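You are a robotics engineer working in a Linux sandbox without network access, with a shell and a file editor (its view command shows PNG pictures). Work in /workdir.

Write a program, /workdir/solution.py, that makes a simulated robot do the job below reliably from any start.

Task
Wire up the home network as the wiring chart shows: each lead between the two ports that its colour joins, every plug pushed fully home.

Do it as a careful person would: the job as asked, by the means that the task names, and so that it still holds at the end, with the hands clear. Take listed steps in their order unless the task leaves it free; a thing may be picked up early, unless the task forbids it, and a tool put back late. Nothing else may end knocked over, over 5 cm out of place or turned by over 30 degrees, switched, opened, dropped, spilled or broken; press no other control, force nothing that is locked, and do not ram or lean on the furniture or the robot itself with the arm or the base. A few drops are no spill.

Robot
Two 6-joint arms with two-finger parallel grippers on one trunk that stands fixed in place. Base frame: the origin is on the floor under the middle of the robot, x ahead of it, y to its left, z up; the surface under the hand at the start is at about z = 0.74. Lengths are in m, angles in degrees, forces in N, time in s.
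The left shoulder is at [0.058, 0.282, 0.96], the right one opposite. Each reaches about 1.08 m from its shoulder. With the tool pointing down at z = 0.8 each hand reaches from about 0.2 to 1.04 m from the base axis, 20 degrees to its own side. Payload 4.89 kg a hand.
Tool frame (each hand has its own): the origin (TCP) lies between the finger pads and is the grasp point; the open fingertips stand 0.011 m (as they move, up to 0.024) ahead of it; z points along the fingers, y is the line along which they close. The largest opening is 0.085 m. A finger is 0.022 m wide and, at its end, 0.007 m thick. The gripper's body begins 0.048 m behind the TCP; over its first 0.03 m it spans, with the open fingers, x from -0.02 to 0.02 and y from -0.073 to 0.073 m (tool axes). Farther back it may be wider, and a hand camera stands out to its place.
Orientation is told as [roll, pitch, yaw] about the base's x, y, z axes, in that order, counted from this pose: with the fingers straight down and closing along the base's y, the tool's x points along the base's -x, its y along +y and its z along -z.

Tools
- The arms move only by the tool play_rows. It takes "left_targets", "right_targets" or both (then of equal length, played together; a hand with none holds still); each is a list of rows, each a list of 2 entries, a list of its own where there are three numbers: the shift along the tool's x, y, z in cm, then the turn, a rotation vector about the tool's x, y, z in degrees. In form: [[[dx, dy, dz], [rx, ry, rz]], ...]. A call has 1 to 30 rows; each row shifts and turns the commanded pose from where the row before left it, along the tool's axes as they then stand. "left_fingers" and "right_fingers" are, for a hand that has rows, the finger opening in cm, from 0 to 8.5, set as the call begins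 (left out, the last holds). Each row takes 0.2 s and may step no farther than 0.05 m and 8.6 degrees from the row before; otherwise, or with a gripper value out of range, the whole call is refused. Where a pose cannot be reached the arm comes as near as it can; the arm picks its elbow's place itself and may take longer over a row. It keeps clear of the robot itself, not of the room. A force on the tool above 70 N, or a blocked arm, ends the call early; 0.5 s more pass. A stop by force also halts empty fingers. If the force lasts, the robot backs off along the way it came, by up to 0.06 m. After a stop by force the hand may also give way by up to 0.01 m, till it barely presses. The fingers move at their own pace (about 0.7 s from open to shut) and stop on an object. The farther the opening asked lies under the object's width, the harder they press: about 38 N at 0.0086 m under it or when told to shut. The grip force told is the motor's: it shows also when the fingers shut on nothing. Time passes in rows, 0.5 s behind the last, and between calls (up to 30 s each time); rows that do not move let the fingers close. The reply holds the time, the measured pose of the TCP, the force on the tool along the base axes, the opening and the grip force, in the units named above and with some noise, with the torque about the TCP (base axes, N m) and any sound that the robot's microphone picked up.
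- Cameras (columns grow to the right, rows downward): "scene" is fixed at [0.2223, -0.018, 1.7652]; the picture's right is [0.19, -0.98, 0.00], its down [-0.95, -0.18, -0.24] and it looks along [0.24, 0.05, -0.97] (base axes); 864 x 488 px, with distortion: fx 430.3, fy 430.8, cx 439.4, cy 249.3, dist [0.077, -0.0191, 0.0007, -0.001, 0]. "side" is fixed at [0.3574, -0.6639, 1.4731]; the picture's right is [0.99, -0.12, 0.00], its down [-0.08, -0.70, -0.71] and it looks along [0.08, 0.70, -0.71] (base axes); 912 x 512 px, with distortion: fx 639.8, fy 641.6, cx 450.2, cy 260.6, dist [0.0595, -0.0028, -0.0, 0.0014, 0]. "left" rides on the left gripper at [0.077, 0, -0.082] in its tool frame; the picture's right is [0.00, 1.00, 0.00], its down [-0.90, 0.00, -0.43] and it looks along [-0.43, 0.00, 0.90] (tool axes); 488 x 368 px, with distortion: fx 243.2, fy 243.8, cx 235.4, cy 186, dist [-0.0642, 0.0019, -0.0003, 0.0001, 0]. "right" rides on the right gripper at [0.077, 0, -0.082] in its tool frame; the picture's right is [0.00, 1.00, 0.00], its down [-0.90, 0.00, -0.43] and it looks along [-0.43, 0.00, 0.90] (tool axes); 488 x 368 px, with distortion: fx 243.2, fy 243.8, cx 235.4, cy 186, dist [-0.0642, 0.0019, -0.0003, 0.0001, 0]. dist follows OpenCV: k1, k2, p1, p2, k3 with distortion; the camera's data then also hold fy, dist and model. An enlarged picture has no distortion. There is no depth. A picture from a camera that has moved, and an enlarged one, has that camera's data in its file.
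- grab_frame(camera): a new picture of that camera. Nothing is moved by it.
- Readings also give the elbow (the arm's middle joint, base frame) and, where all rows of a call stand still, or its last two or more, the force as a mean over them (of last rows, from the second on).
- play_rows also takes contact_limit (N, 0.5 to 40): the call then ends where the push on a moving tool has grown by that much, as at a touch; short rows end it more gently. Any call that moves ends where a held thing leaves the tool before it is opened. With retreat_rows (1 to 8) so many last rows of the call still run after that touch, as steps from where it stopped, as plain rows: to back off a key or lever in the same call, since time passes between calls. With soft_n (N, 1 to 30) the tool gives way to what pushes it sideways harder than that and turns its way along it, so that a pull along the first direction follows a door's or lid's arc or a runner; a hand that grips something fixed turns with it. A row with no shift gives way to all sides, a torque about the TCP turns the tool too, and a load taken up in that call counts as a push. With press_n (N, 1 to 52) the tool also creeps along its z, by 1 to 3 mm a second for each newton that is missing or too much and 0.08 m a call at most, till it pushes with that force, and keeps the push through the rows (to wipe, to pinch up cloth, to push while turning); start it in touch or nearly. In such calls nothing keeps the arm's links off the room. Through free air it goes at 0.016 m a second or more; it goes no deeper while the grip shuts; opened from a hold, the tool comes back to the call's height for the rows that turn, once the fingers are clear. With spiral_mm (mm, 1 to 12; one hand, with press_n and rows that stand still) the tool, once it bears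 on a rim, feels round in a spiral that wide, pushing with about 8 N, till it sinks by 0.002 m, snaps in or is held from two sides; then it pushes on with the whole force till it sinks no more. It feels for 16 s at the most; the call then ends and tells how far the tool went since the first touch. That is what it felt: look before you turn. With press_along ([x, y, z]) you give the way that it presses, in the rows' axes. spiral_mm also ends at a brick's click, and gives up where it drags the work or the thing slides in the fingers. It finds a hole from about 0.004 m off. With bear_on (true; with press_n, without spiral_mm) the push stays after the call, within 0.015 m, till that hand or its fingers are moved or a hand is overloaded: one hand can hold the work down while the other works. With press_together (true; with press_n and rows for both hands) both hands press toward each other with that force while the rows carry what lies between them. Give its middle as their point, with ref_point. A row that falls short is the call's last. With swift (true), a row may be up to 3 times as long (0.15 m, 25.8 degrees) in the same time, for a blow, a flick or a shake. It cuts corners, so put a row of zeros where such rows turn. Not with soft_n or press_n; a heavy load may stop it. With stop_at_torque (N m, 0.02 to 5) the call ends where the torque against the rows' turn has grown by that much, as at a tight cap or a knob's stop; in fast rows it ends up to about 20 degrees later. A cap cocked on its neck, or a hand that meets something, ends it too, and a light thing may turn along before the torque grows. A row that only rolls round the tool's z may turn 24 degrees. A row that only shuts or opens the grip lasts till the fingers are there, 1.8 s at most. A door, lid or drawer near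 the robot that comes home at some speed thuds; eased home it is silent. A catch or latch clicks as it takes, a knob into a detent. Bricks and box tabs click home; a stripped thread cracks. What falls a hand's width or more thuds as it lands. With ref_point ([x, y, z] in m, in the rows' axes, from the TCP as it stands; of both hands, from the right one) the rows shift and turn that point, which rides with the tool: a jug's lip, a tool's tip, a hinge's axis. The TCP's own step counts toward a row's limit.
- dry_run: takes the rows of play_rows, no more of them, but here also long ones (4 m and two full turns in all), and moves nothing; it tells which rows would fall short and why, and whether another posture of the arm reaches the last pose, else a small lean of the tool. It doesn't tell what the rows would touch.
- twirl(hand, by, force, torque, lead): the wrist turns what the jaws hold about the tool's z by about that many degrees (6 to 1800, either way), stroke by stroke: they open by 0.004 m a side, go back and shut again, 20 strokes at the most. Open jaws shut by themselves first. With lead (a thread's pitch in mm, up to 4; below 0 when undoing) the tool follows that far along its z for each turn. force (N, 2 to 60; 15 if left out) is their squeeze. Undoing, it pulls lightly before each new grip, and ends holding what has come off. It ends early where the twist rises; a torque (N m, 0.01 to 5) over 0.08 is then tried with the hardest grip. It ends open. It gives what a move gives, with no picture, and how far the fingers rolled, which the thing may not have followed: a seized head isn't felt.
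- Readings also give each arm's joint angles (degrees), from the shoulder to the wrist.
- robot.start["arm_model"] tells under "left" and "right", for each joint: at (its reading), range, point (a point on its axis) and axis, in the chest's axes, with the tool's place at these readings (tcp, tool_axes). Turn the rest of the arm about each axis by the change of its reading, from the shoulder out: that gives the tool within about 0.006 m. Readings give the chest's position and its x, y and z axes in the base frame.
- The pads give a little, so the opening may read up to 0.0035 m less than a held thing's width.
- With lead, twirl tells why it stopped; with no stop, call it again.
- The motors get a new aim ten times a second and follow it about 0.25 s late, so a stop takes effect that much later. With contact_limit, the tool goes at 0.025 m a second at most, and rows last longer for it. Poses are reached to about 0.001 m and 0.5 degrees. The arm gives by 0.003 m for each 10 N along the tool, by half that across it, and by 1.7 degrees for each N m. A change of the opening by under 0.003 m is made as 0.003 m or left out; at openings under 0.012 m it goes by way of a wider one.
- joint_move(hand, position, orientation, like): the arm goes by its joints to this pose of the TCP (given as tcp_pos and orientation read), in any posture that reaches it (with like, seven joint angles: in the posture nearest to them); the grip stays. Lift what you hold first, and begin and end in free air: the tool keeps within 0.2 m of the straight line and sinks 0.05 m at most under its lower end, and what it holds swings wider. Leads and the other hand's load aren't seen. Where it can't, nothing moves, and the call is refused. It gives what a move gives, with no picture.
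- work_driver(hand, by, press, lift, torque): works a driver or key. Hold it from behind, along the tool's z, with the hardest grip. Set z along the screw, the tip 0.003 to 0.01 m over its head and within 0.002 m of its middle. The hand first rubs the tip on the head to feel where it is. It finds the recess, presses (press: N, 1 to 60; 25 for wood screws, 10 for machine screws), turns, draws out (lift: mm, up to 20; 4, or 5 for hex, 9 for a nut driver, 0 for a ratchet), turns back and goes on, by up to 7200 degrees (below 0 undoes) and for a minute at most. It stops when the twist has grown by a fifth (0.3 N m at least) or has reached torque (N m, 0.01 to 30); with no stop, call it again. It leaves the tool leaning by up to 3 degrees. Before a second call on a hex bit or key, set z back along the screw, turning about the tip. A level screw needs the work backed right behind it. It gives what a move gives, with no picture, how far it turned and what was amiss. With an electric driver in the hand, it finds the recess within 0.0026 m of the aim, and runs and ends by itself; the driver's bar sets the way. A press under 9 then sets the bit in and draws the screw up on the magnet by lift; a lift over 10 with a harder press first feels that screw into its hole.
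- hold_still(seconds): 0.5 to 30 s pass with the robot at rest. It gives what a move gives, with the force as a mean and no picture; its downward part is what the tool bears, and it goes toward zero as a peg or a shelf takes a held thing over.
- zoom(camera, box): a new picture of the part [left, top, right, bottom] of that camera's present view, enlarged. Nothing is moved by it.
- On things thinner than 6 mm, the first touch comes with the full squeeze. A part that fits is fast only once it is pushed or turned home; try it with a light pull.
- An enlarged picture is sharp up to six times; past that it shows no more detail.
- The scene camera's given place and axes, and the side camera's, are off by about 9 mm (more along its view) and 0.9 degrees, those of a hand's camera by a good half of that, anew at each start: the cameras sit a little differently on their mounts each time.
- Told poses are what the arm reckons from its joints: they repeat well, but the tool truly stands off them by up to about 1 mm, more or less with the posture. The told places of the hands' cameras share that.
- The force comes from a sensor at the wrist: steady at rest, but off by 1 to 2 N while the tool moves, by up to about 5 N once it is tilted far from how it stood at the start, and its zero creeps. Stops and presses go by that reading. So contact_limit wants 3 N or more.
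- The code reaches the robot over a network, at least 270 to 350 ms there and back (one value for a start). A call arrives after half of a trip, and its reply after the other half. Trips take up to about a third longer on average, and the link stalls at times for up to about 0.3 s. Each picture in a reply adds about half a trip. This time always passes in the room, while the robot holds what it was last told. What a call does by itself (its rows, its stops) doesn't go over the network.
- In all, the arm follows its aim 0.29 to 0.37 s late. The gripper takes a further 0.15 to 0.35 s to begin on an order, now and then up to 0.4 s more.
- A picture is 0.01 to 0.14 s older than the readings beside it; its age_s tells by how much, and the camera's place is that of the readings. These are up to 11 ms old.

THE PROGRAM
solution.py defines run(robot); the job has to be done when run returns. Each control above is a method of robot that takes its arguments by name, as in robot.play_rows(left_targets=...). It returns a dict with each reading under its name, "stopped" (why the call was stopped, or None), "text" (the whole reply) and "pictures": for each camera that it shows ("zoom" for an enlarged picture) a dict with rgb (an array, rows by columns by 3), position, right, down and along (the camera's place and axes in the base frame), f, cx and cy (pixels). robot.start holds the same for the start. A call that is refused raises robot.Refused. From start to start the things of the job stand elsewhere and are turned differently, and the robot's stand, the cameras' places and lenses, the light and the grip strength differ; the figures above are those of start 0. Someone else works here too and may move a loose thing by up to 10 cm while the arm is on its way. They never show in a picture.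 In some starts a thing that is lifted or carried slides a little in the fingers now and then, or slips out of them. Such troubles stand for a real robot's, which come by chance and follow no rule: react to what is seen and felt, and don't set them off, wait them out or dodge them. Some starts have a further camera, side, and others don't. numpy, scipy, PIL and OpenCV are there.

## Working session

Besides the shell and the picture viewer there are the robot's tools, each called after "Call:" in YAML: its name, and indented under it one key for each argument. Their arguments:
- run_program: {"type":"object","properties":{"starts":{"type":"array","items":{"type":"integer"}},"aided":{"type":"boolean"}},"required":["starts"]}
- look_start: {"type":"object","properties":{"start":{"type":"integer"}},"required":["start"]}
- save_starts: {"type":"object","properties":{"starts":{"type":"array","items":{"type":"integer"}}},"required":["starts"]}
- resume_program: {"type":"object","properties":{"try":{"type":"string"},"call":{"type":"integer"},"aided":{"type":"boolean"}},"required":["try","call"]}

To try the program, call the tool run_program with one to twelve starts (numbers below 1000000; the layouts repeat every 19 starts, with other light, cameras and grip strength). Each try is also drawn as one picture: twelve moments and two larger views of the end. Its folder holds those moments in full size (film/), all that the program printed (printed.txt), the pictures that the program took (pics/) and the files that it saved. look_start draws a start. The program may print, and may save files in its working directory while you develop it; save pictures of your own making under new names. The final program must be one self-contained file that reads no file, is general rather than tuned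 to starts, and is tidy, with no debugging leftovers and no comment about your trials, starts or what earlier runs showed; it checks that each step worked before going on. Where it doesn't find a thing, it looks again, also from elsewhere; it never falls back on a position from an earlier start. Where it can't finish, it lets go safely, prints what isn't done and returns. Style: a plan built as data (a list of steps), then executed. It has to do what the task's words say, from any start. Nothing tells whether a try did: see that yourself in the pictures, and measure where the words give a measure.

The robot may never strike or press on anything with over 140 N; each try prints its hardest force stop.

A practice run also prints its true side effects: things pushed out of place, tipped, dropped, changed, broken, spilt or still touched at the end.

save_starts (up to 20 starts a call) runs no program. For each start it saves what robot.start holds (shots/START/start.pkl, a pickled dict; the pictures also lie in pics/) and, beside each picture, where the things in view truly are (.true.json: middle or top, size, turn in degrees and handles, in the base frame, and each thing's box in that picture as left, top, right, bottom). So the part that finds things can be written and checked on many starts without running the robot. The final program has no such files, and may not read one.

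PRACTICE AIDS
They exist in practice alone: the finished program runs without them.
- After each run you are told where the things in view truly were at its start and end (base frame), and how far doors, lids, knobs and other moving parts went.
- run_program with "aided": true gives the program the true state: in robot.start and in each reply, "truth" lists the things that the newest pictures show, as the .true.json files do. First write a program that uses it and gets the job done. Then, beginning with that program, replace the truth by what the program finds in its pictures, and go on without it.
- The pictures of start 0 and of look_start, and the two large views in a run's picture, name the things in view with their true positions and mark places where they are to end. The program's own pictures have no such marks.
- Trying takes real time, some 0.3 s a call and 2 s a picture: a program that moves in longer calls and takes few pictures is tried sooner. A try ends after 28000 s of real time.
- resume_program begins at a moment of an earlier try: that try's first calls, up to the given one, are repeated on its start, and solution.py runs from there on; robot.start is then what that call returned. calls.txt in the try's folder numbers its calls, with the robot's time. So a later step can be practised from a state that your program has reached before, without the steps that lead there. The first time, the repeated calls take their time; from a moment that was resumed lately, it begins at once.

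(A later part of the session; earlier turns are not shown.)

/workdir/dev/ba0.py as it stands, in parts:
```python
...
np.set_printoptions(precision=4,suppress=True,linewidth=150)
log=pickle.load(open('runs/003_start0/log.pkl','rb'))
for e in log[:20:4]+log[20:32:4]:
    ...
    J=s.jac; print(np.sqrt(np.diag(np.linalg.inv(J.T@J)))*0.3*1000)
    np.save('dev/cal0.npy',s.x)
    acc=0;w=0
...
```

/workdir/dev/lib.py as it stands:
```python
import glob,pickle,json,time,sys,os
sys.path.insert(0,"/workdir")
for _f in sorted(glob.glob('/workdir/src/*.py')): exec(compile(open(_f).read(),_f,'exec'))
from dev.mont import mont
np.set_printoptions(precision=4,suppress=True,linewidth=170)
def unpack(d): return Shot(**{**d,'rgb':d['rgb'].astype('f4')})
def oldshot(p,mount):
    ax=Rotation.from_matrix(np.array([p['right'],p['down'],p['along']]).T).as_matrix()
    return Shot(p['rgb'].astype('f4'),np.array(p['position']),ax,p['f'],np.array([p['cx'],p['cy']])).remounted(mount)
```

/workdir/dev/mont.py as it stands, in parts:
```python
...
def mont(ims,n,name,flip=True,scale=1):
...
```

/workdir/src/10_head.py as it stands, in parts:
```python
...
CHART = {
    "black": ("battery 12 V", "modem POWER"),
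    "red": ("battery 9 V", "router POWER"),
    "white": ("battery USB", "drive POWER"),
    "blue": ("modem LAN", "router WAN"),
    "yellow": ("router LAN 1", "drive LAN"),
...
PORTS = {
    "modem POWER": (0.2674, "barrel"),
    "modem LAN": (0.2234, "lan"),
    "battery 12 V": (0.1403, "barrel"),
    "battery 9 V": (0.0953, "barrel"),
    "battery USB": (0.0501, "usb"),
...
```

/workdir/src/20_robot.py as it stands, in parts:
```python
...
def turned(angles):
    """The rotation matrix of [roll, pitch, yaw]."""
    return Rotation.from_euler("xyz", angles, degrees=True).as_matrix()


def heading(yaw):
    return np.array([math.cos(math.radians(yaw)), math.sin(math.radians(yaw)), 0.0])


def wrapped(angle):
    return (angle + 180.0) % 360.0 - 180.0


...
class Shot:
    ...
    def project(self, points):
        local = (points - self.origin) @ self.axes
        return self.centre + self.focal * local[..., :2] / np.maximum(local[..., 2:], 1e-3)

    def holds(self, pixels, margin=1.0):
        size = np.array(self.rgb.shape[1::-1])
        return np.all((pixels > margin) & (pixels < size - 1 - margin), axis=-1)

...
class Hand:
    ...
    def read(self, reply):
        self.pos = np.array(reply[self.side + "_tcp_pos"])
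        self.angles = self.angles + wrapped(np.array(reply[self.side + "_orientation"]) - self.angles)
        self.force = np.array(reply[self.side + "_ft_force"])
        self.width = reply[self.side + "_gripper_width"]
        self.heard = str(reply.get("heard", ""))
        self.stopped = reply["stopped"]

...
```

View /workdir/view/a.png

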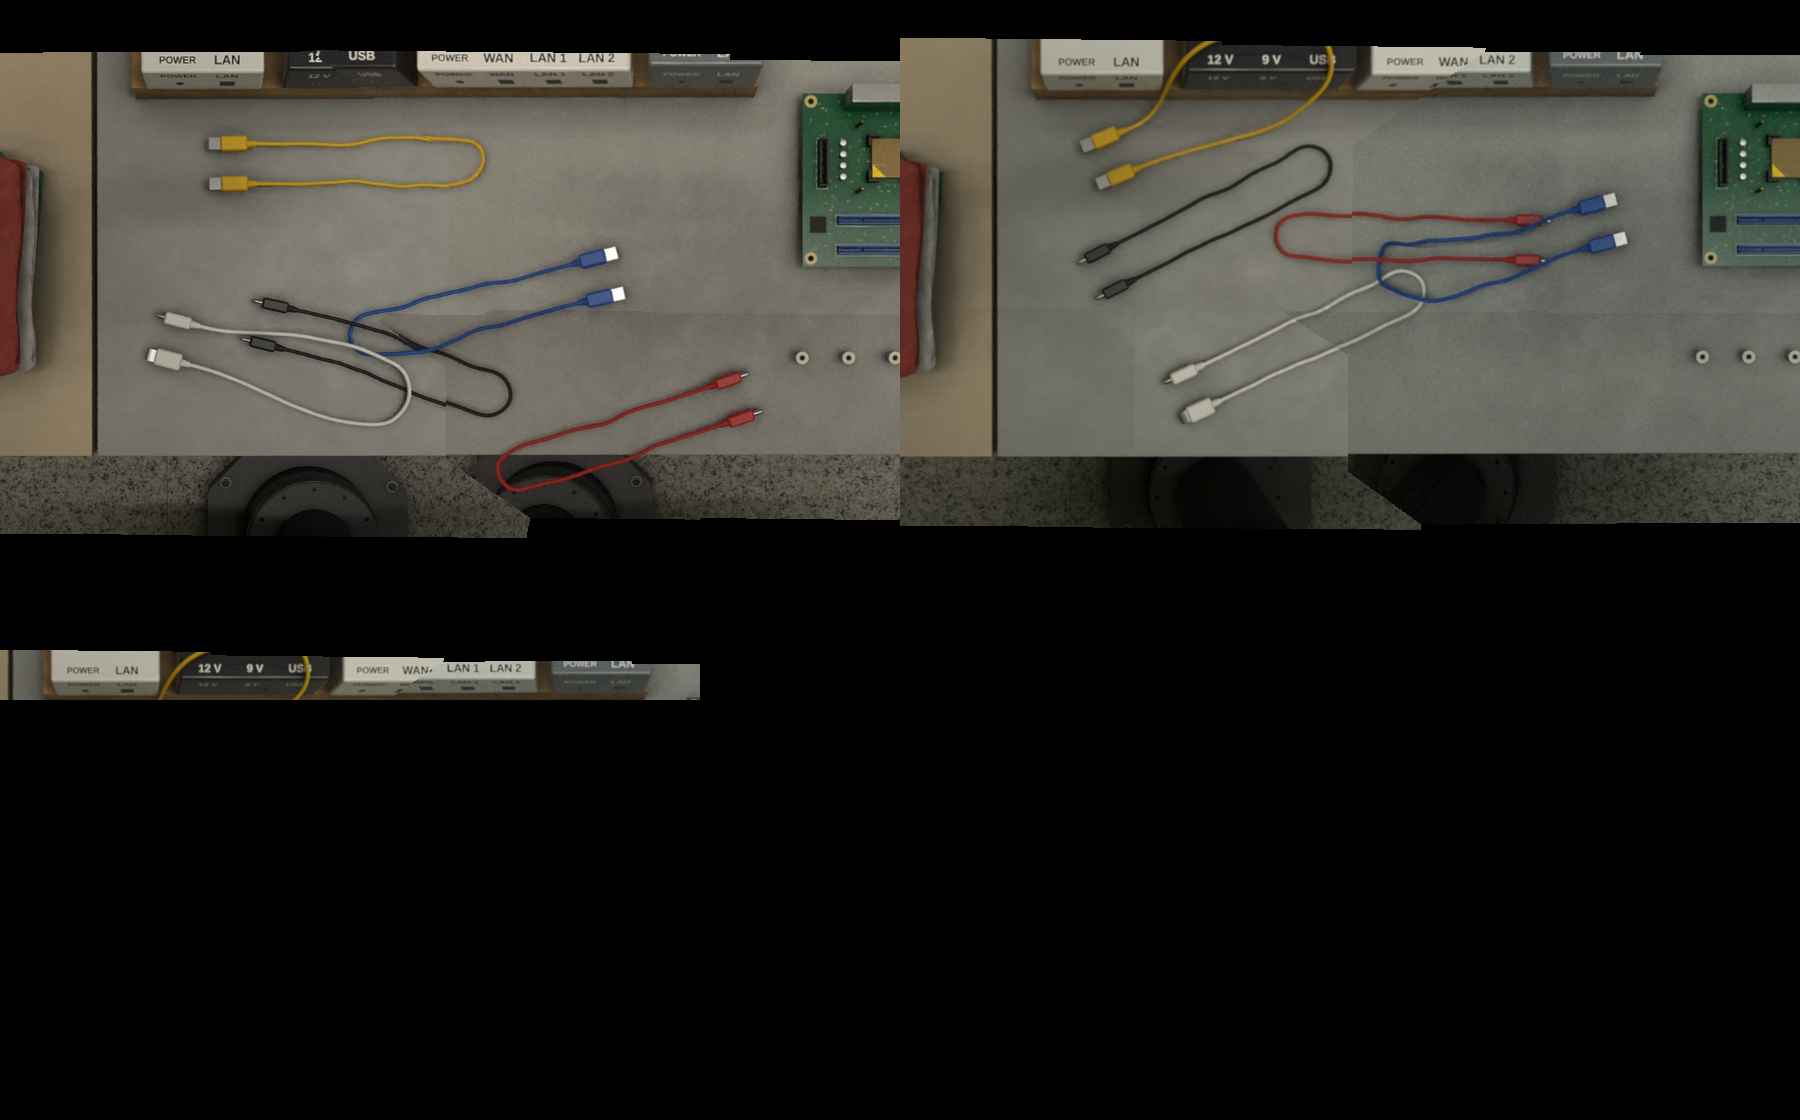

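```bash
cd /workdir; cat >> src/10_head.py <<'EOF'

# Each kind of plug: its body's length, width and height, its metal tip's, and its boot's two radii.
BODIES = {"barrel": (0.026, 0.012, 0.012), "lan": (0.024, 0.015, 0.013), "usb": (0.024, 0.017, 0.010)}
TIPS = {"barrel": (0.010, 0.0055, 0.0055), "lan": (0.015, 0.0117, 0.008), "usb": (0.011, 0.012, 0.0045)}
BOOTS = {"barrel": (0.0036, 0.0026), "lan": (0.0036, 0.0026), "usb": (0.0036, 0.0026)}
BOOT_LENGTH = 0.010
ROUNDING = 0.0025
EOF
cat > src/40_plugs.py <<'EOF'

# ---------------------------------------------------------------- plugs in pictures


@dataclass
class Plug:
    """A plug: pos is the middle of its body's front end, and its x axis points to its tip."""
    colour: str
    kind: str
    pos: np.ndarray
    angles: np.ndarray
    score: float = 0.0

    def world(self, points):
        return self.pos + np.asarray(points) @ turned(self.angles).T

    @property
    def middle(self):
        return self.world([-BODIES[self.kind][0] / 2, 0.0, 0.0])

    @property
    def section(self):
        """Its width and height as it lies."""
        _, wide, high = BODIES[self.kind]
        return (high, wide) if abs(self.angles[0]) > 45.0 else (wide, high)


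def ramp(values, low, high):
    return np.clip((values - low) / (high - low), 0.0, 1.0).astype(np.float32)


def tints(rgb, white):
    """Log brightness and how red, yellow and blue each pixel is, against a neutral colour."""
    red, green, blue = np.moveaxis(np.log((rgb + 3.0 * white) / white), -1, 0)
    warm, sunny = red - green, green - blue
    return (red + green + blue) / 3, {"red": warm - 0.6 * np.abs(sunny),
                                      "yellow": sunny - 2.0 * np.abs(warm - 0.18),
                                      "blue": -1.5 * sunny - 0.5 * np.abs(warm + 0.28)}


def likeness(rgb, white, cell):
    """For each lead's colour, how like it each pixel of a view from above is, from 0 to 1."""
    light, hues = tints(cv2.GaussianBlur(rgb, (0, 0), 0.6), white)
    size = np.maximum(np.round(np.array(light.shape[::-1]) * cell / 0.002).astype(int), 2)
    coarse = np.clip(cv2.resize(light, tuple(size), interpolation=cv2.INTER_AREA) * 45.0, 0, 255).astype(np.uint8)
    lift = light - cv2.resize(cv2.medianBlur(coarse, 25), light.shape[::-1]) / 45.0
    maps = {"red": ramp(hues["red"], 0.2, 0.5), "yellow": ramp(hues["yellow"], 0.3, 0.7), "blue": ramp(hues["blue"], 0.2, 0.45)}
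    plain = 1.0 - ramp(np.maximum.reduce(list(hues.values())), 0.15, 0.35)
    return {**maps, "black": plain * ramp(-lift, 0.2, 0.45), "white": plain * ramp(lift, 0.08, 0.28)}


def stencil(kind, wide, yaw, cell):
    """Weights that add up to 1 over a lone plug of that width, with its middle at the centre."""
    half = round(0.044 / cell)
    x, y = (half - np.indices((2 * half + 1,) * 2)) * cell
    cosine, sine, _ = heading(yaw)
    along, aside = x * cosine + y * sine, np.abs(y * cosine - x * sine)
    end = BODIES[kind][0] / 2

    def band(back, front, inner, outer):
        edges = np.minimum.reduce([along - back, front - along, aside - inner, outer - aside])
        weights = ramp(edges, -cell / 2, cell / 2)
        return weights / weights.sum()

    return (0.45 * band(-end + 0.001, end - 0.001, -1.0, wide / 2 - 0.001)
            + 0.25 * band(-end + 0.002, end - 0.002, wide / 2 - 0.003, wide / 2 - 0.0007)
            + 0.17 * band(-end - BOOT_LENGTH, -end, -1.0, 0.0025)
            + 0.13 * band(-end - 0.022, -end - BOOT_LENGTH, -1.0, 0.0016)
            - 0.45 * band(-end, end, wide / 2 + 0.0015, wide / 2 + 0.0045)
            - 0.25 * band(-end - 0.010, -end - 0.002, 0.0048, wide / 2 + 0.002)
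            - 0.12 * band(end + 0.002, end + 0.009, -1.0, wide / 2 + 0.001)
            - 0.12 * band(end + 0.016, end + 0.026, -1.0, 0.003))


def match_plugs(colour, like, grid, yaw, allowed, turns=36):
    """The plugs of a colour in a view from above whose top points along yaw, the best first."""
    cell = float(np.linalg.norm(grid[0, 0] - grid[0, 1]))
    poses = [(kind, turn) for kind in sorted({PORTS[name][1] for name in CHART[colour]})
             for turn in np.arange(turns) * 360.0 / turns]
    scores, which = np.zeros(like.shape, np.float32), np.zeros(like.shape, int)
    for index, (kind, turn) in enumerate(poses):
        fits = cv2.filter2D(like, -1, stencil(kind, BODIES[kind][1], turn, cell), borderType=cv2.BORDER_CONSTANT)
        which[fits > scores] = index
        scores = np.maximum(scores, fits)
    scores[~allowed] = 0.0
    plugs = []
    while len(plugs) < 5 and scores.max() > 0.4:
        _, score, _, (column, row) = cv2.minMaxLoc(scores)
        kind, turn = poses[which[row, column]]
        front = grid[row, column] + BODIES[kind][0] / 2 * heading(yaw + turn)
        plugs.append(Plug(colour, kind, front, np.array([0.0, 0.0, wrapped(yaw + turn)]), score))
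        cv2.circle(scores, (column, row), round(0.013 / cell), 0.0, -1)
    return plugs


def solids(kind):
    """Points on the surface of a plug's body, boot and tip, which are each convex."""
    corners = np.array([[x, y, z] for x in (-1, 1) for y in (-1, 1) for z in (-1, 1)], float)
    octant = np.array([[i, j, 6 - i - j] for i in range(7) for j in range(7 - i)], float)
    octant /= np.linalg.norm(octant, axis=1, keepdims=True)
    half = np.array(BODIES[kind]) / 2
    body = (corners[:, None] * (half - ROUNDING + ROUNDING * octant)).reshape(-1, 3) - [half[0], 0, 0]
    around = np.linspace(0.0, 2 * math.pi, 24, endpoint=False)
    ring = np.c_[np.zeros(24), np.cos(around), np.sin(around)]
    boot = np.r_[BOOTS[kind][0] * ring - [2 * half[0], 0, 0], BOOTS[kind][1] * ring - [2 * half[0] + BOOT_LENGTH, 0, 0]]
    length, wide, high = TIPS[kind]
    rim = ring * wide / 2 if kind == "barrel" else corners[4:] * [0, wide / 2, high / 2]
    return body, boot, np.r_[rim, rim + [length, 0, 0]]


def outline(plug, shot):
    """Points of the plug's coloured outline in a picture (in its own frame), with their outward normals."""
    parts = solids(plug.kind)
    pixels = [shot.project(plug.world(part)).astype(np.float32) for part in parts]
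    orders = [cv2.convexHull(flat, returnPoints=False)[:, 0] for flat in pixels]
    eye = (shot.origin - plug.pos) @ turned(plug.angles)
    points, normals = [], []
    for part, hidden_by in ((0, (1, 2) if eye[0] > 0.0 else (1,)), (1, (0,))):
        loop = np.r_[orders[part], orders[part][0]]
        flat = pixels[part][loop]
        run = np.r_[0.0, np.cumsum(np.linalg.norm(np.diff(flat, axis=0), axis=1))]
        spots = np.arange(0.0, run[-1], 0.0008 * shot.focal / np.linalg.norm(eye))
        side = np.searchsorted(run, spots, side="right") - 1
        share = ((spots - run[side]) / (run[side + 1] - run[side]))[:, None]
        local = parts[part][loop[side]] * (1 - share) + parts[part][loop[side + 1]] * share
        along = (flat[side + 1] - flat[side]) / (run[side + 1] - run[side])[:, None]
        where = shot.project(plug.world(local))
        keep = shot.holds(where, 6.0)
        for other in hidden_by:
            hull = pixels[other][orders[other]]
            keep &= np.array([cv2.pointPolygonTest(hull, (float(u), float(v)), True) < -2.0 for u, v in where])
        if part == 1:
            keep &= local[:, 0] > -BODIES[plug.kind][0] - BOOT_LENGTH + 1e-5
        points.append(local[keep])
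        normals.append(np.c_[along[:, 1], -along[:, 0]][keep])
    return np.concatenate(points), np.concatenate(normals)


def contrast(shot, colour, white):
    """A picture in which a plug of that colour is higher than what lies round it."""
    light, hues = tints(cv2.GaussianBlur(shot.rgb, (0, 0), 0.8), white)
    if colour in hues:
        return np.clip(hues[colour], 0.05, 0.8).astype(np.float32)
    return (light if colour == "white" else -light).astype(np.float32)


def edges(plug, shot, image, reach):
    """Where the picture has the edge for each point of the outline, and how strong it is."""
    points, normals = outline(plug, shot)
    pixel = np.linalg.norm(plug.middle - shot.origin) / shot.focal
    start = shot.project(plug.world(points))
    span = max(3, round(reach / pixel))
    offsets = np.arange(-span - 2, span + 3)
    lines = (start[:, None] + offsets[:, None] * normals[:, None]).astype(np.float32)
    if not len(lines):
        return points, normals, start, np.zeros(0), pixel
    profile = cv2.remap(image, lines, None, cv2.INTER_LINEAR, borderMode=cv2.BORDER_REPLICATE)
    drop = profile[:, :-4] + profile[:, 1:-3] - profile[:, 3:-1] - profile[:, 4:]
    drop = cv2.blur(drop, (1, 3))
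    best = np.clip(np.argmax(drop * (1.0 - 0.5 * (offsets[2:-2] / span) ** 2), axis=1), 1, 2 * span - 1)
    a, b, c = (drop[np.arange(len(best)), best + step] for step in (-1, 0, 1))
    found = best - span + np.clip(0.5 * (a - c) / np.minimum(a - 2 * b + c, -1e-6), -0.5, 0.5)
    return points, normals, start + found[:, None] * normals, ramp(b, 0.05, 0.3), pixel


def fit_plug(plug, shots, white, leeway, reaches=(0.003, 0.002, 0.001, 0.0007, 0.0005)):
    """Move a plug's outline onto its edges in the pictures.

    leeway tells how far each of x, y, z, roll, pitch and yaw may be off. The score of the
    result is the part of the outline that lies on an edge.
    """
    images = [contrast(shot, plug.colour, white) for shot in shots]
    guess, leeway = np.r_[plug.pos, plug.angles], np.asarray(leeway, float)

    def posed(values):
        pose = guess + values * leeway
        return replace(plug, pos=pose[:3], angles=pose[3:])

    def misses(values, found):
        moved = posed(values)
        return np.concatenate([((shot.project(moved.world(points)) - targets) * normals).sum(axis=1) * pixel
                               for shot, (points, normals, targets, _, pixel) in zip(shots, found)])

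    values = np.zeros(6)
    for reach in reaches:
        found = [edges(posed(values), shot, image, reach) for shot, image in zip(shots, images)]
        strength = np.concatenate([item[3] for item in found])
        if len(strength) < 20:
            return replace(plug, score=0.0)
        for _ in range(4):
            miss = misses(values, found)
            slopes = np.array([misses(values + 1e-3 * unit, found) - miss for unit in np.eye(6)]).T / 1e-3
            weights = strength / (1.0 + (miss / (0.3 * reach)) ** 2) ** 2 / (0.0004 + 0.5 * reach) ** 2
            values -= np.linalg.solve(slopes.T @ (slopes * weights[:, None]) + np.eye(6), slopes.T @ (weights * miss) + values)
    return replace(posed(values), score=float(np.mean(strength * (np.abs(misses(values, found)) < 0.0003))))
EOF
cat >> dev/lib.py <<'EOF'
def draw(shot,plug,col=(0,255,0),im=None):
    im=shot.rgb.astype('u1').copy() if im is None else im
    for u,v in shot.project(plug.world(outline(plug,shot)[0])): cv2.circle(im,(int(round(u*8)),int(round(v*8))),6,col,-1,cv2.LINE_AA,3)
    t=solids(plug.kind)[2]
    cv2.polylines(im,[(cv2.convexHull(shot.project(plug.world(t)).astype('f4'))*8).astype(int)],True,(255,0,255),1,cv2.LINE_AA,3)
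    return im
EOF
cat > /tmp/t.py <<'EOF'
exec(open('/workdir/dev/lib.py').read())
from scipy.optimize import minimize
log=pickle.load(open('runs/003_start0/log.pkl','rb')); m=np.load('dev/cal0.npy')[:6]
white=np.array([1.04,1.02,0.92])
ims=[]
for col,kind,c,yaw,idx in (('yellow','lan',[0.561,0.234,0.7465],94,range(20,24)),('black','barrel',[0.42,0.237,0.746],66,range(24,28)),('white','usb',[0.302,0.253,0.745],70,(28,29))):
    shots=[oldshot(log[i]['pic'],m) for i in idx]
    p=Plug(col,kind,np.array(c)+heading(yaw)*0.012,np.array([0,0,yaw],float))
    lee=[.004,.004,.002,3,3,6]
    for it in range(4):
        p=fit_plug(p,shots,white,lee)
        # dims
        F=[edges(p,s,contrast(s,col,white),0.0012) for s in shots]
        L,W,H=BODIES[kind]; r0,r1=BOOTS[kind]
        def res(x):
            out=[]
            q=replace(p,pos=p.pos+x[:3]*1e-3,angles=p.angles+x[3:6])
            for s,(pts,n,tg,w,px) in zip(shots,F):
                boot=pts[:,0]<-L-1e-6; d=np.zeros_like(pts)
                half=np.array([L,W,H])/2; cpt=pts+[L/2,0,0]; inner=np.clip(cpt,-(half-ROUNDING),half-ROUNDING); nn=(cpt-inner)/ROUNDING
                d=np.sign(cpt)*x[6:9]*0.5e-3-[x[6]*0.5e-3,0,0]+(nn-np.sign(cpt)*(abs(nn)>1e-6))*x[9]*1e-3
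                t=(-L-pts[:,0])/BOOT_LENGTH; rad=pts*[0,1,1]; rad/=np.linalg.norm(rad,axis=1,keepdims=True)+1e-9
                d[boot]=(rad*((1-t)*x[10]+t*x[11])[:,None]*1e-3-[x[6]*1e-3,0,0])[boot]
                out.append(((s.project(q.world(pts+d))-tg)*n).sum(1)*px*w*1000)
            return np.r_[np.concatenate(out),0.02*x]
        x=least_squares(res,np.zeros(12),loss='cauchy',f_scale=0.1).x
        BODIES[kind]=tuple(np.array([L,W,H])+x[6:9]*1e-3); BOOTS[kind]=(r0+x[10]*1e-3,r1+x[11]*1e-3); ROUNDING+=x[9]*1e-3
    p=fit_plug(p,shots,white,lee)
    print(kind,np.array(BODIES[kind])*1000,np.array(BOOTS[kind])*1000,ROUNDING*1000,p.pos,p.angles,p.score,'front-centre',(p.pos-c)@heading(yaw))
    ims+=[draw(s,p) for s in shots][:3 if kind!='usb' else 2]
mont(ims,4,'view/a.png')
EOF
python3 /tmp/t.py
```

```text
lan [26.8913 14.8538 13.6251] [4.2473 2.6711] 3.2783979866187773 [0.5612 0.2454 0.7466] [ 3.5338 -0.762  94.2672] 0.7869951128959656 front-centre 0.011344351842258321
barrel [26.7097 11.6452 12.0268] [3.7578 2.4306] 3.0813509827850734 [0.426  0.2498 0.7464] [-1.5756  0.4084 66.0578] 0.6571364998817444 front-centre 0.014106454022562404
usb [26.3669 16.8913 10.8359] [3.9685 2.6113] 2.948854983170414 [0.3079 0.2658 0.7453] [ 1.0835 -0.3494 69.8323] 0.942496657371521 front-centre 0.014035991932764672
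```

View /workdir/view/a.png

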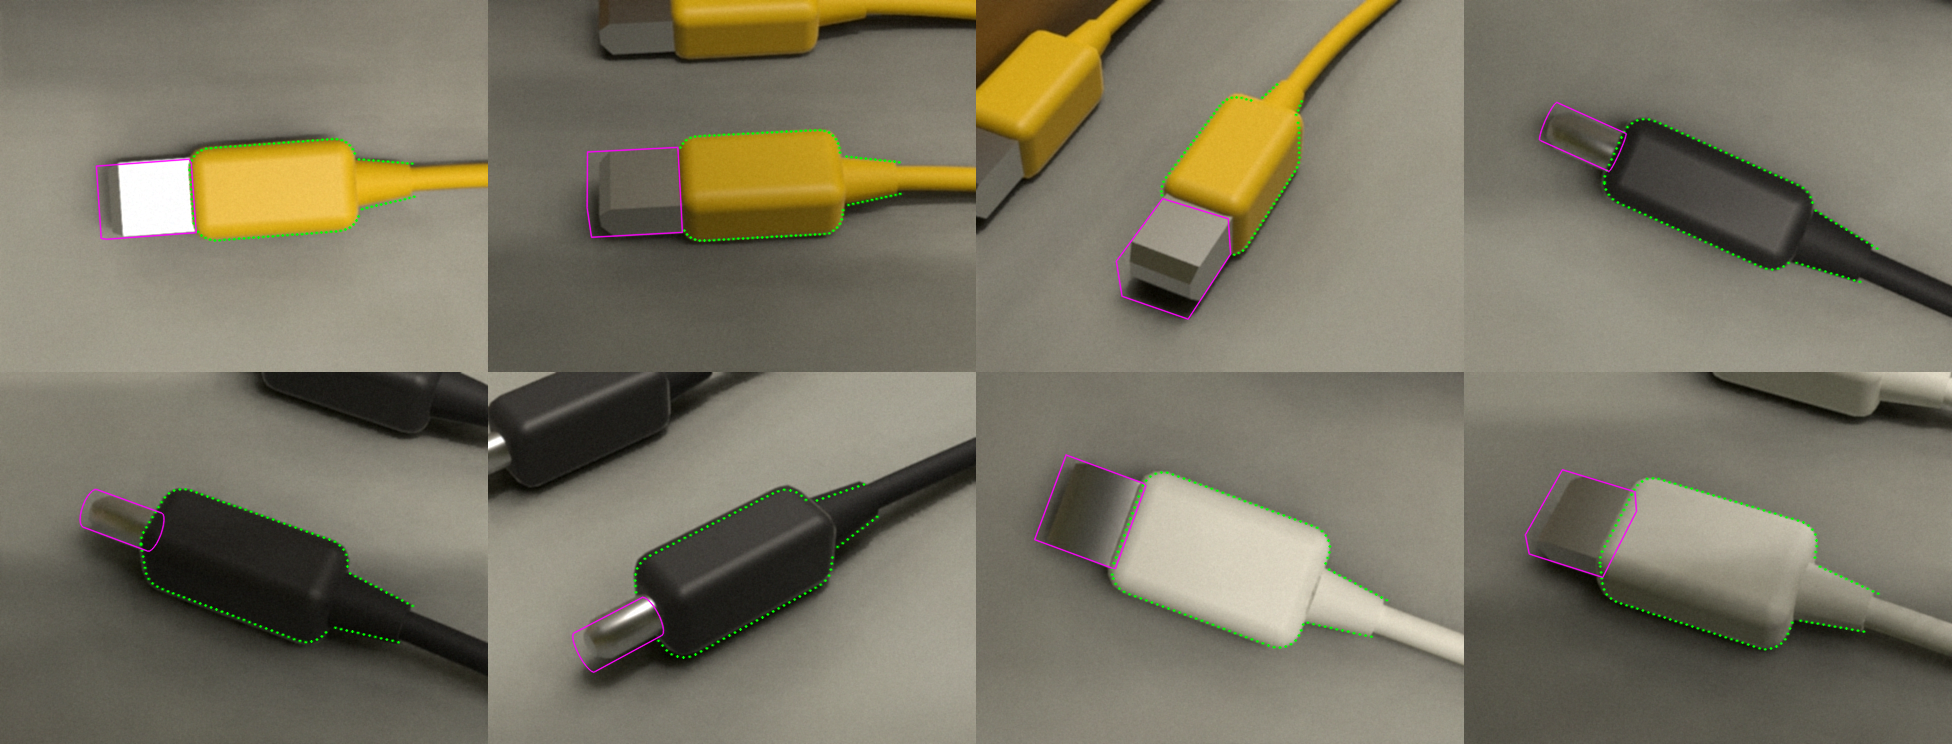

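```bash
cd /workdir; ls; ls src dev runs; cat src/10_head.py src/20_robot.py
```

```text
dev
pics
runs
shots
solution.py
src
start0
view
dev:
ba0.py
base.py
cal0.npy
lib.py
mont.py
mos0.npy
t_rack.py

runs:
002_start0
003_start0
004_start0
005_start2
005_start3
006_start0
007_start0
008_start2
008_start9

src:
10_head.py
20_robot.py
30_rack.py
40_plugs.py
"""Wire up the home network: five leads, ten plugs, as the wiring chart shows.

The hands find the row of devices, calibrate their cameras on its ports, and then work
through a plan of one step per port: find the plug, pick it up, push it home, check it.
Lengths are in m, angles in degrees and forces in N.
"""
import math
from dataclasses import dataclass, field, replace

import cv2
import numpy as np
from scipy.optimize import least_squares
from scipy.spatial.transform import Rotation

# ---------------------------------------------------------------- the job and its parts

CHART = {
    "black": ("battery 12 V", "modem POWER"),
    "red": ("battery 9 V", "router POWER"),
    "white": ("battery USB", "drive POWER"),
    "blue": ("modem LAN", "router WAN"),
    "yellow": ("router LAN 1", "drive LAN"),
}

# Each device: its left and right end along the row, its height and depth, its grey value.
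DEVICES = {
    "modem": (0.2985, 0.191, 0.071, 0.076, 0.9),
    "battery": (0.169, 0.021, 0.077, 0.086, 0.12),
    "router": (0.0035, -0.184, 0.071, 0.086, 0.9),
    "drive": (-0.2015, -0.3005, 0.080, 0.076, 0.35),
}

# Each port: its place along the row and the kind of plug that it takes.
PORTS = {
    "modem POWER": (0.2674, "barrel"),
    "modem LAN": (0.2234, "lan"),
    "battery 12 V": (0.1403, "barrel"),
    "battery 9 V": (0.0953, "barrel"),
    "battery USB": (0.0501, "usb"),
    "router POWER": (-0.0246, "barrel"),
    "router WAN": (-0.0679, "lan"),
    "router LAN 1": (-0.1118, "lan"),
    "router LAN 2": (-0.1548, "lan"),
    "drive POWER": (-0.2296, "barrel"),
    "drive LAN": (-0.2718, "lan"),
}
PORT_HEIGHT = 0.046
PORT_MARKS = {"barrel": (0.0073, 0.0073), "lan": (0.0137, 0.0100), "usb": (0.0143, 0.0068)}
TABLE_Z = 0.74

# Each kind of plug: its body's length, width and height, its metal tip's, and its boot's two radii.
BODIES = {"barrel": (0.026, 0.012, 0.012), "lan": (0.024, 0.015, 0.013), "usb": (0.024, 0.017, 0.010)}
TIPS = {"barrel": (0.010, 0.0055, 0.0055), "lan": (0.015, 0.0117, 0.008), "usb": (0.011, 0.012, 0.0045)}
BOOTS = {"barrel": (0.0036, 0.0026), "lan": (0.0036, 0.0026), "usb": (0.0036, 0.0026)}
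BOOT_LENGTH = 0.010
ROUNDING = 0.0025

# ---------------------------------------------------------------- arms and cameras

TOOL_DOWN = np.diag([-1.0, 1.0, -1.0])
CAMERA_AT = np.array([0.077, 0.0, -0.082])
CAMERA_TILT = 25.5
CAMERA_AXES = Rotation.from_euler("y", -CAMERA_TILT, degrees=True).as_matrix() @ np.array(
    [[0.0, -1.0, 0.0], [1.0, 0.0, 0.0], [0.0, 0.0, 1.0]])
UP = np.array([0.0, 0.0, 1.0])
STILL = [[0.0, 0.0, 0.0], [0.0, 0.0, 0.0]]


class Setback(Exception):
    """An action did not work; the step may be tried again."""


def turned(angles):
    """The rotation matrix of [roll, pitch, yaw]."""
    return Rotation.from_euler("xyz", angles, degrees=True).as_matrix()


def heading(yaw):
    return np.array([math.cos(math.radians(yaw)), math.sin(math.radians(yaw)), 0.0])


def wrapped(angle):
    return (angle + 180.0) % 360.0 - 180.0


@dataclass
class Shot:
    """A picture without distortion, and the camera that took it."""
    rgb: np.ndarray
    origin: np.ndarray
    axes: np.ndarray
    focal: float
    centre: np.ndarray

    def remounted(self, mount):
        """The same picture with the camera shifted and turned on its mount."""
        return replace(self, origin=self.origin + self.axes @ mount[:3],
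                       axes=self.axes @ Rotation.from_rotvec(mount[3:]).as_matrix())

    def project(self, points):
        local = (points - self.origin) @ self.axes
        return self.centre + self.focal * local[..., :2] / np.maximum(local[..., 2:], 1e-3)

    def holds(self, pixels, margin=1.0):
        size = np.array(self.rgb.shape[1::-1])
        return np.all((pixels > margin) & (pixels < size - 1 - margin), axis=-1)

    def sample(self, grid):
        """The colours at a grid of points, and which of them are in view."""
        pixels = self.project(grid).astype(np.float32)
        return cv2.remap(self.rgb, pixels, None, cv2.INTER_LINEAR, borderMode=cv2.BORDER_REPLICATE), self.holds(pixels)


class Hand:
    """One arm: its readings, the pose that it was last told, and its camera."""

    def __init__(self, robot, side):
        self.robot, self.side = robot, side
        self.sign = 1.0 if side == "left" else -1.0
        self.base = np.array(robot.start["arm_model"][side]["point"][0][:2])
        self.shoulder_z = robot.start["chest position"][2]
        self.lens = robot.start["pictures"][side]
        self.mount = np.zeros(6)
        self.angles = np.zeros(3)
        self.read(robot.start)
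        self.rest()

    def read(self, reply):
        self.pos = np.array(reply[self.side + "_tcp_pos"])
        self.angles = self.angles + wrapped(np.array(reply[self.side + "_orientation"]) - self.angles)
        self.force = np.array(reply[self.side + "_ft_force"])
        self.width = reply[self.side + "_gripper_width"]
        self.heard = str(reply.get("heard", ""))
        self.stopped = reply["stopped"]

    def rest(self):
        """Take the measured pose as the commanded one, as the robot does after a stop."""
        self.aim, self.aim_angles = self.pos.copy(), self.angles.copy()

    @property
    def axes(self):
        return turned(self.angles) @ TOOL_DOWN

    def play(self, rows, fingers=None, **options):
        options[self.side + "_targets"] = rows
        if fingers is not None:
            options[self.side + "_fingers"] = 100.0 * fingers
        reply = self.robot.play_rows(**options)
        self.angles = self.aim_angles.copy()
        self.read(reply)
        if self.stopped or "out of reach" in reply["text"]:
            self.stopped = self.stopped or "out of reach"
            self.rest()
        return not self.stopped

    def go(self, pos, angles=None, fingers=None, step=0.04, settle=0, **options):
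        """Move in a straight line; tell whether the move ran to its end."""
        start = np.r_[self.aim, self.aim_angles]
        change = np.r_[pos, self.aim_angles if angles is None else angles] - start
        count = max(1, math.ceil(max(np.linalg.norm(change[:3]) / step, np.abs(change[3:]).sum() / 8.0) - 1e-6))
        poses = start + np.outer(np.minimum(np.arange(count + settle + 1) / count, 1.0), change)
        frames = turned(poses[:, 3:]) @ TOOL_DOWN
        rows = [[(100.0 * frames[i].T @ (poses[i + 1, :3] - poses[i, :3])).tolist(),
                 Rotation.from_matrix(frames[i].T @ frames[i + 1]).as_rotvec(degrees=True).tolist()]
                for i in range(count + settle)]
        chunk = min(30, math.ceil(150.0 * count / max(abs(change[5]), 1.0)))
        for first in range(0, len(rows), chunk):
            last = min(first + chunk, len(rows))
            self.aim, self.aim_angles = poses[last, :3], poses[last, 3:]
            if not self.play(rows[first:last], fingers, **options):
                return False
        return True

    def shift(self, by, **options):
        return self.go(self.aim + by, **options)

    def place(self, pos, angles, within=0.0003, **options):
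        """Move, then trim until the measured pose is the one asked for."""
        done = self.go(pos, angles, settle=1, **options)
        for _ in range(3):
            miss, lean = pos - self.pos, np.asarray(angles) - self.angles
            if not done or (np.abs(miss).max() < within and np.abs(lean).max() < 0.5):
                break
            done = self.go(self.aim + 0.8 * miss, self.aim_angles + 0.6 * lean * (np.abs(lean) > 0.25), settle=1)
        return done

    def grip(self, opening):
        self.play([STILL] * 4, opening)
        return self.width

    def arm_heading(self, wrist):
        offset = np.asarray(wrist)[:2] - self.base
        aside = math.asin(min(1.0, 0.134 / np.linalg.norm(offset)))
        return math.degrees(math.atan2(offset[1], offset[0]) + self.sign * aside)

    def slack(self, pos, angles):
        """How far the wrist is from the ends of its range in this pose; below 0 it is out of reach."""
        along = -turned(angles)[:, 2]
        wrist = pos - 0.242 * along
        facing = self.arm_heading(wrist)
        link = np.cross(along, heading(facing + 90.0))
        joint = wrist - 0.1 * link / np.linalg.norm(link)
        span = math.hypot((joint[:2] - self.base) @ heading(facing)[:2], joint[2] - self.shoulder_z)
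        return min(span - 0.17, 0.79 - span, 0.01 * (168.0 - abs(angles[2] - facing)))

    def look(self, target, zoom):
        """An enlarged picture around a point."""
        lens = self.lens
        local = (self.axes @ CAMERA_AXES).T @ (target - self.pos - self.axes @ CAMERA_AT) - self.mount[:3]
        slope = local[:2] / local[2]
        middle = np.array([lens["cx"], lens["cy"]]) + lens["f"] * slope * (1.0 + lens["dist"][0] * min(slope @ slope, 1.5))
        size = np.array(lens["rgb"].shape[1::-1], float)
        half = size / (2.0 * zoom)
        middle = np.clip(middle, half, size - half)
        box = [int(round(value)) for value in (*(middle - half), *(middle + half))]
        picture = self.robot.zoom(camera=self.side, box=box)["pictures"]["zoom"]
        axes = Rotation.from_matrix(np.array([picture["right"], picture["down"], picture["along"]]).T).as_matrix()
        shot = Shot(picture["rgb"].astype(np.float32), np.array(picture["position"]), axes,
                    picture["f"], np.array([picture["cx"], picture["cy"]]))
        return shot.remounted(self.mount)


def view_pose(target, distance, tilt, yaw, pitch=None):
    """The tool pose from which the camera sees a point, tilted from the vertical by so much."""
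    angles = np.array([0.0, CAMERA_TILT - tilt if pitch is None else pitch, yaw])
    sight = math.sin(math.radians(tilt)) * heading(yaw) - math.cos(math.radians(tilt)) * UP
    return target - distance * sight - turned(angles) @ TOOL_DOWN @ CAMERA_AT, angles
```

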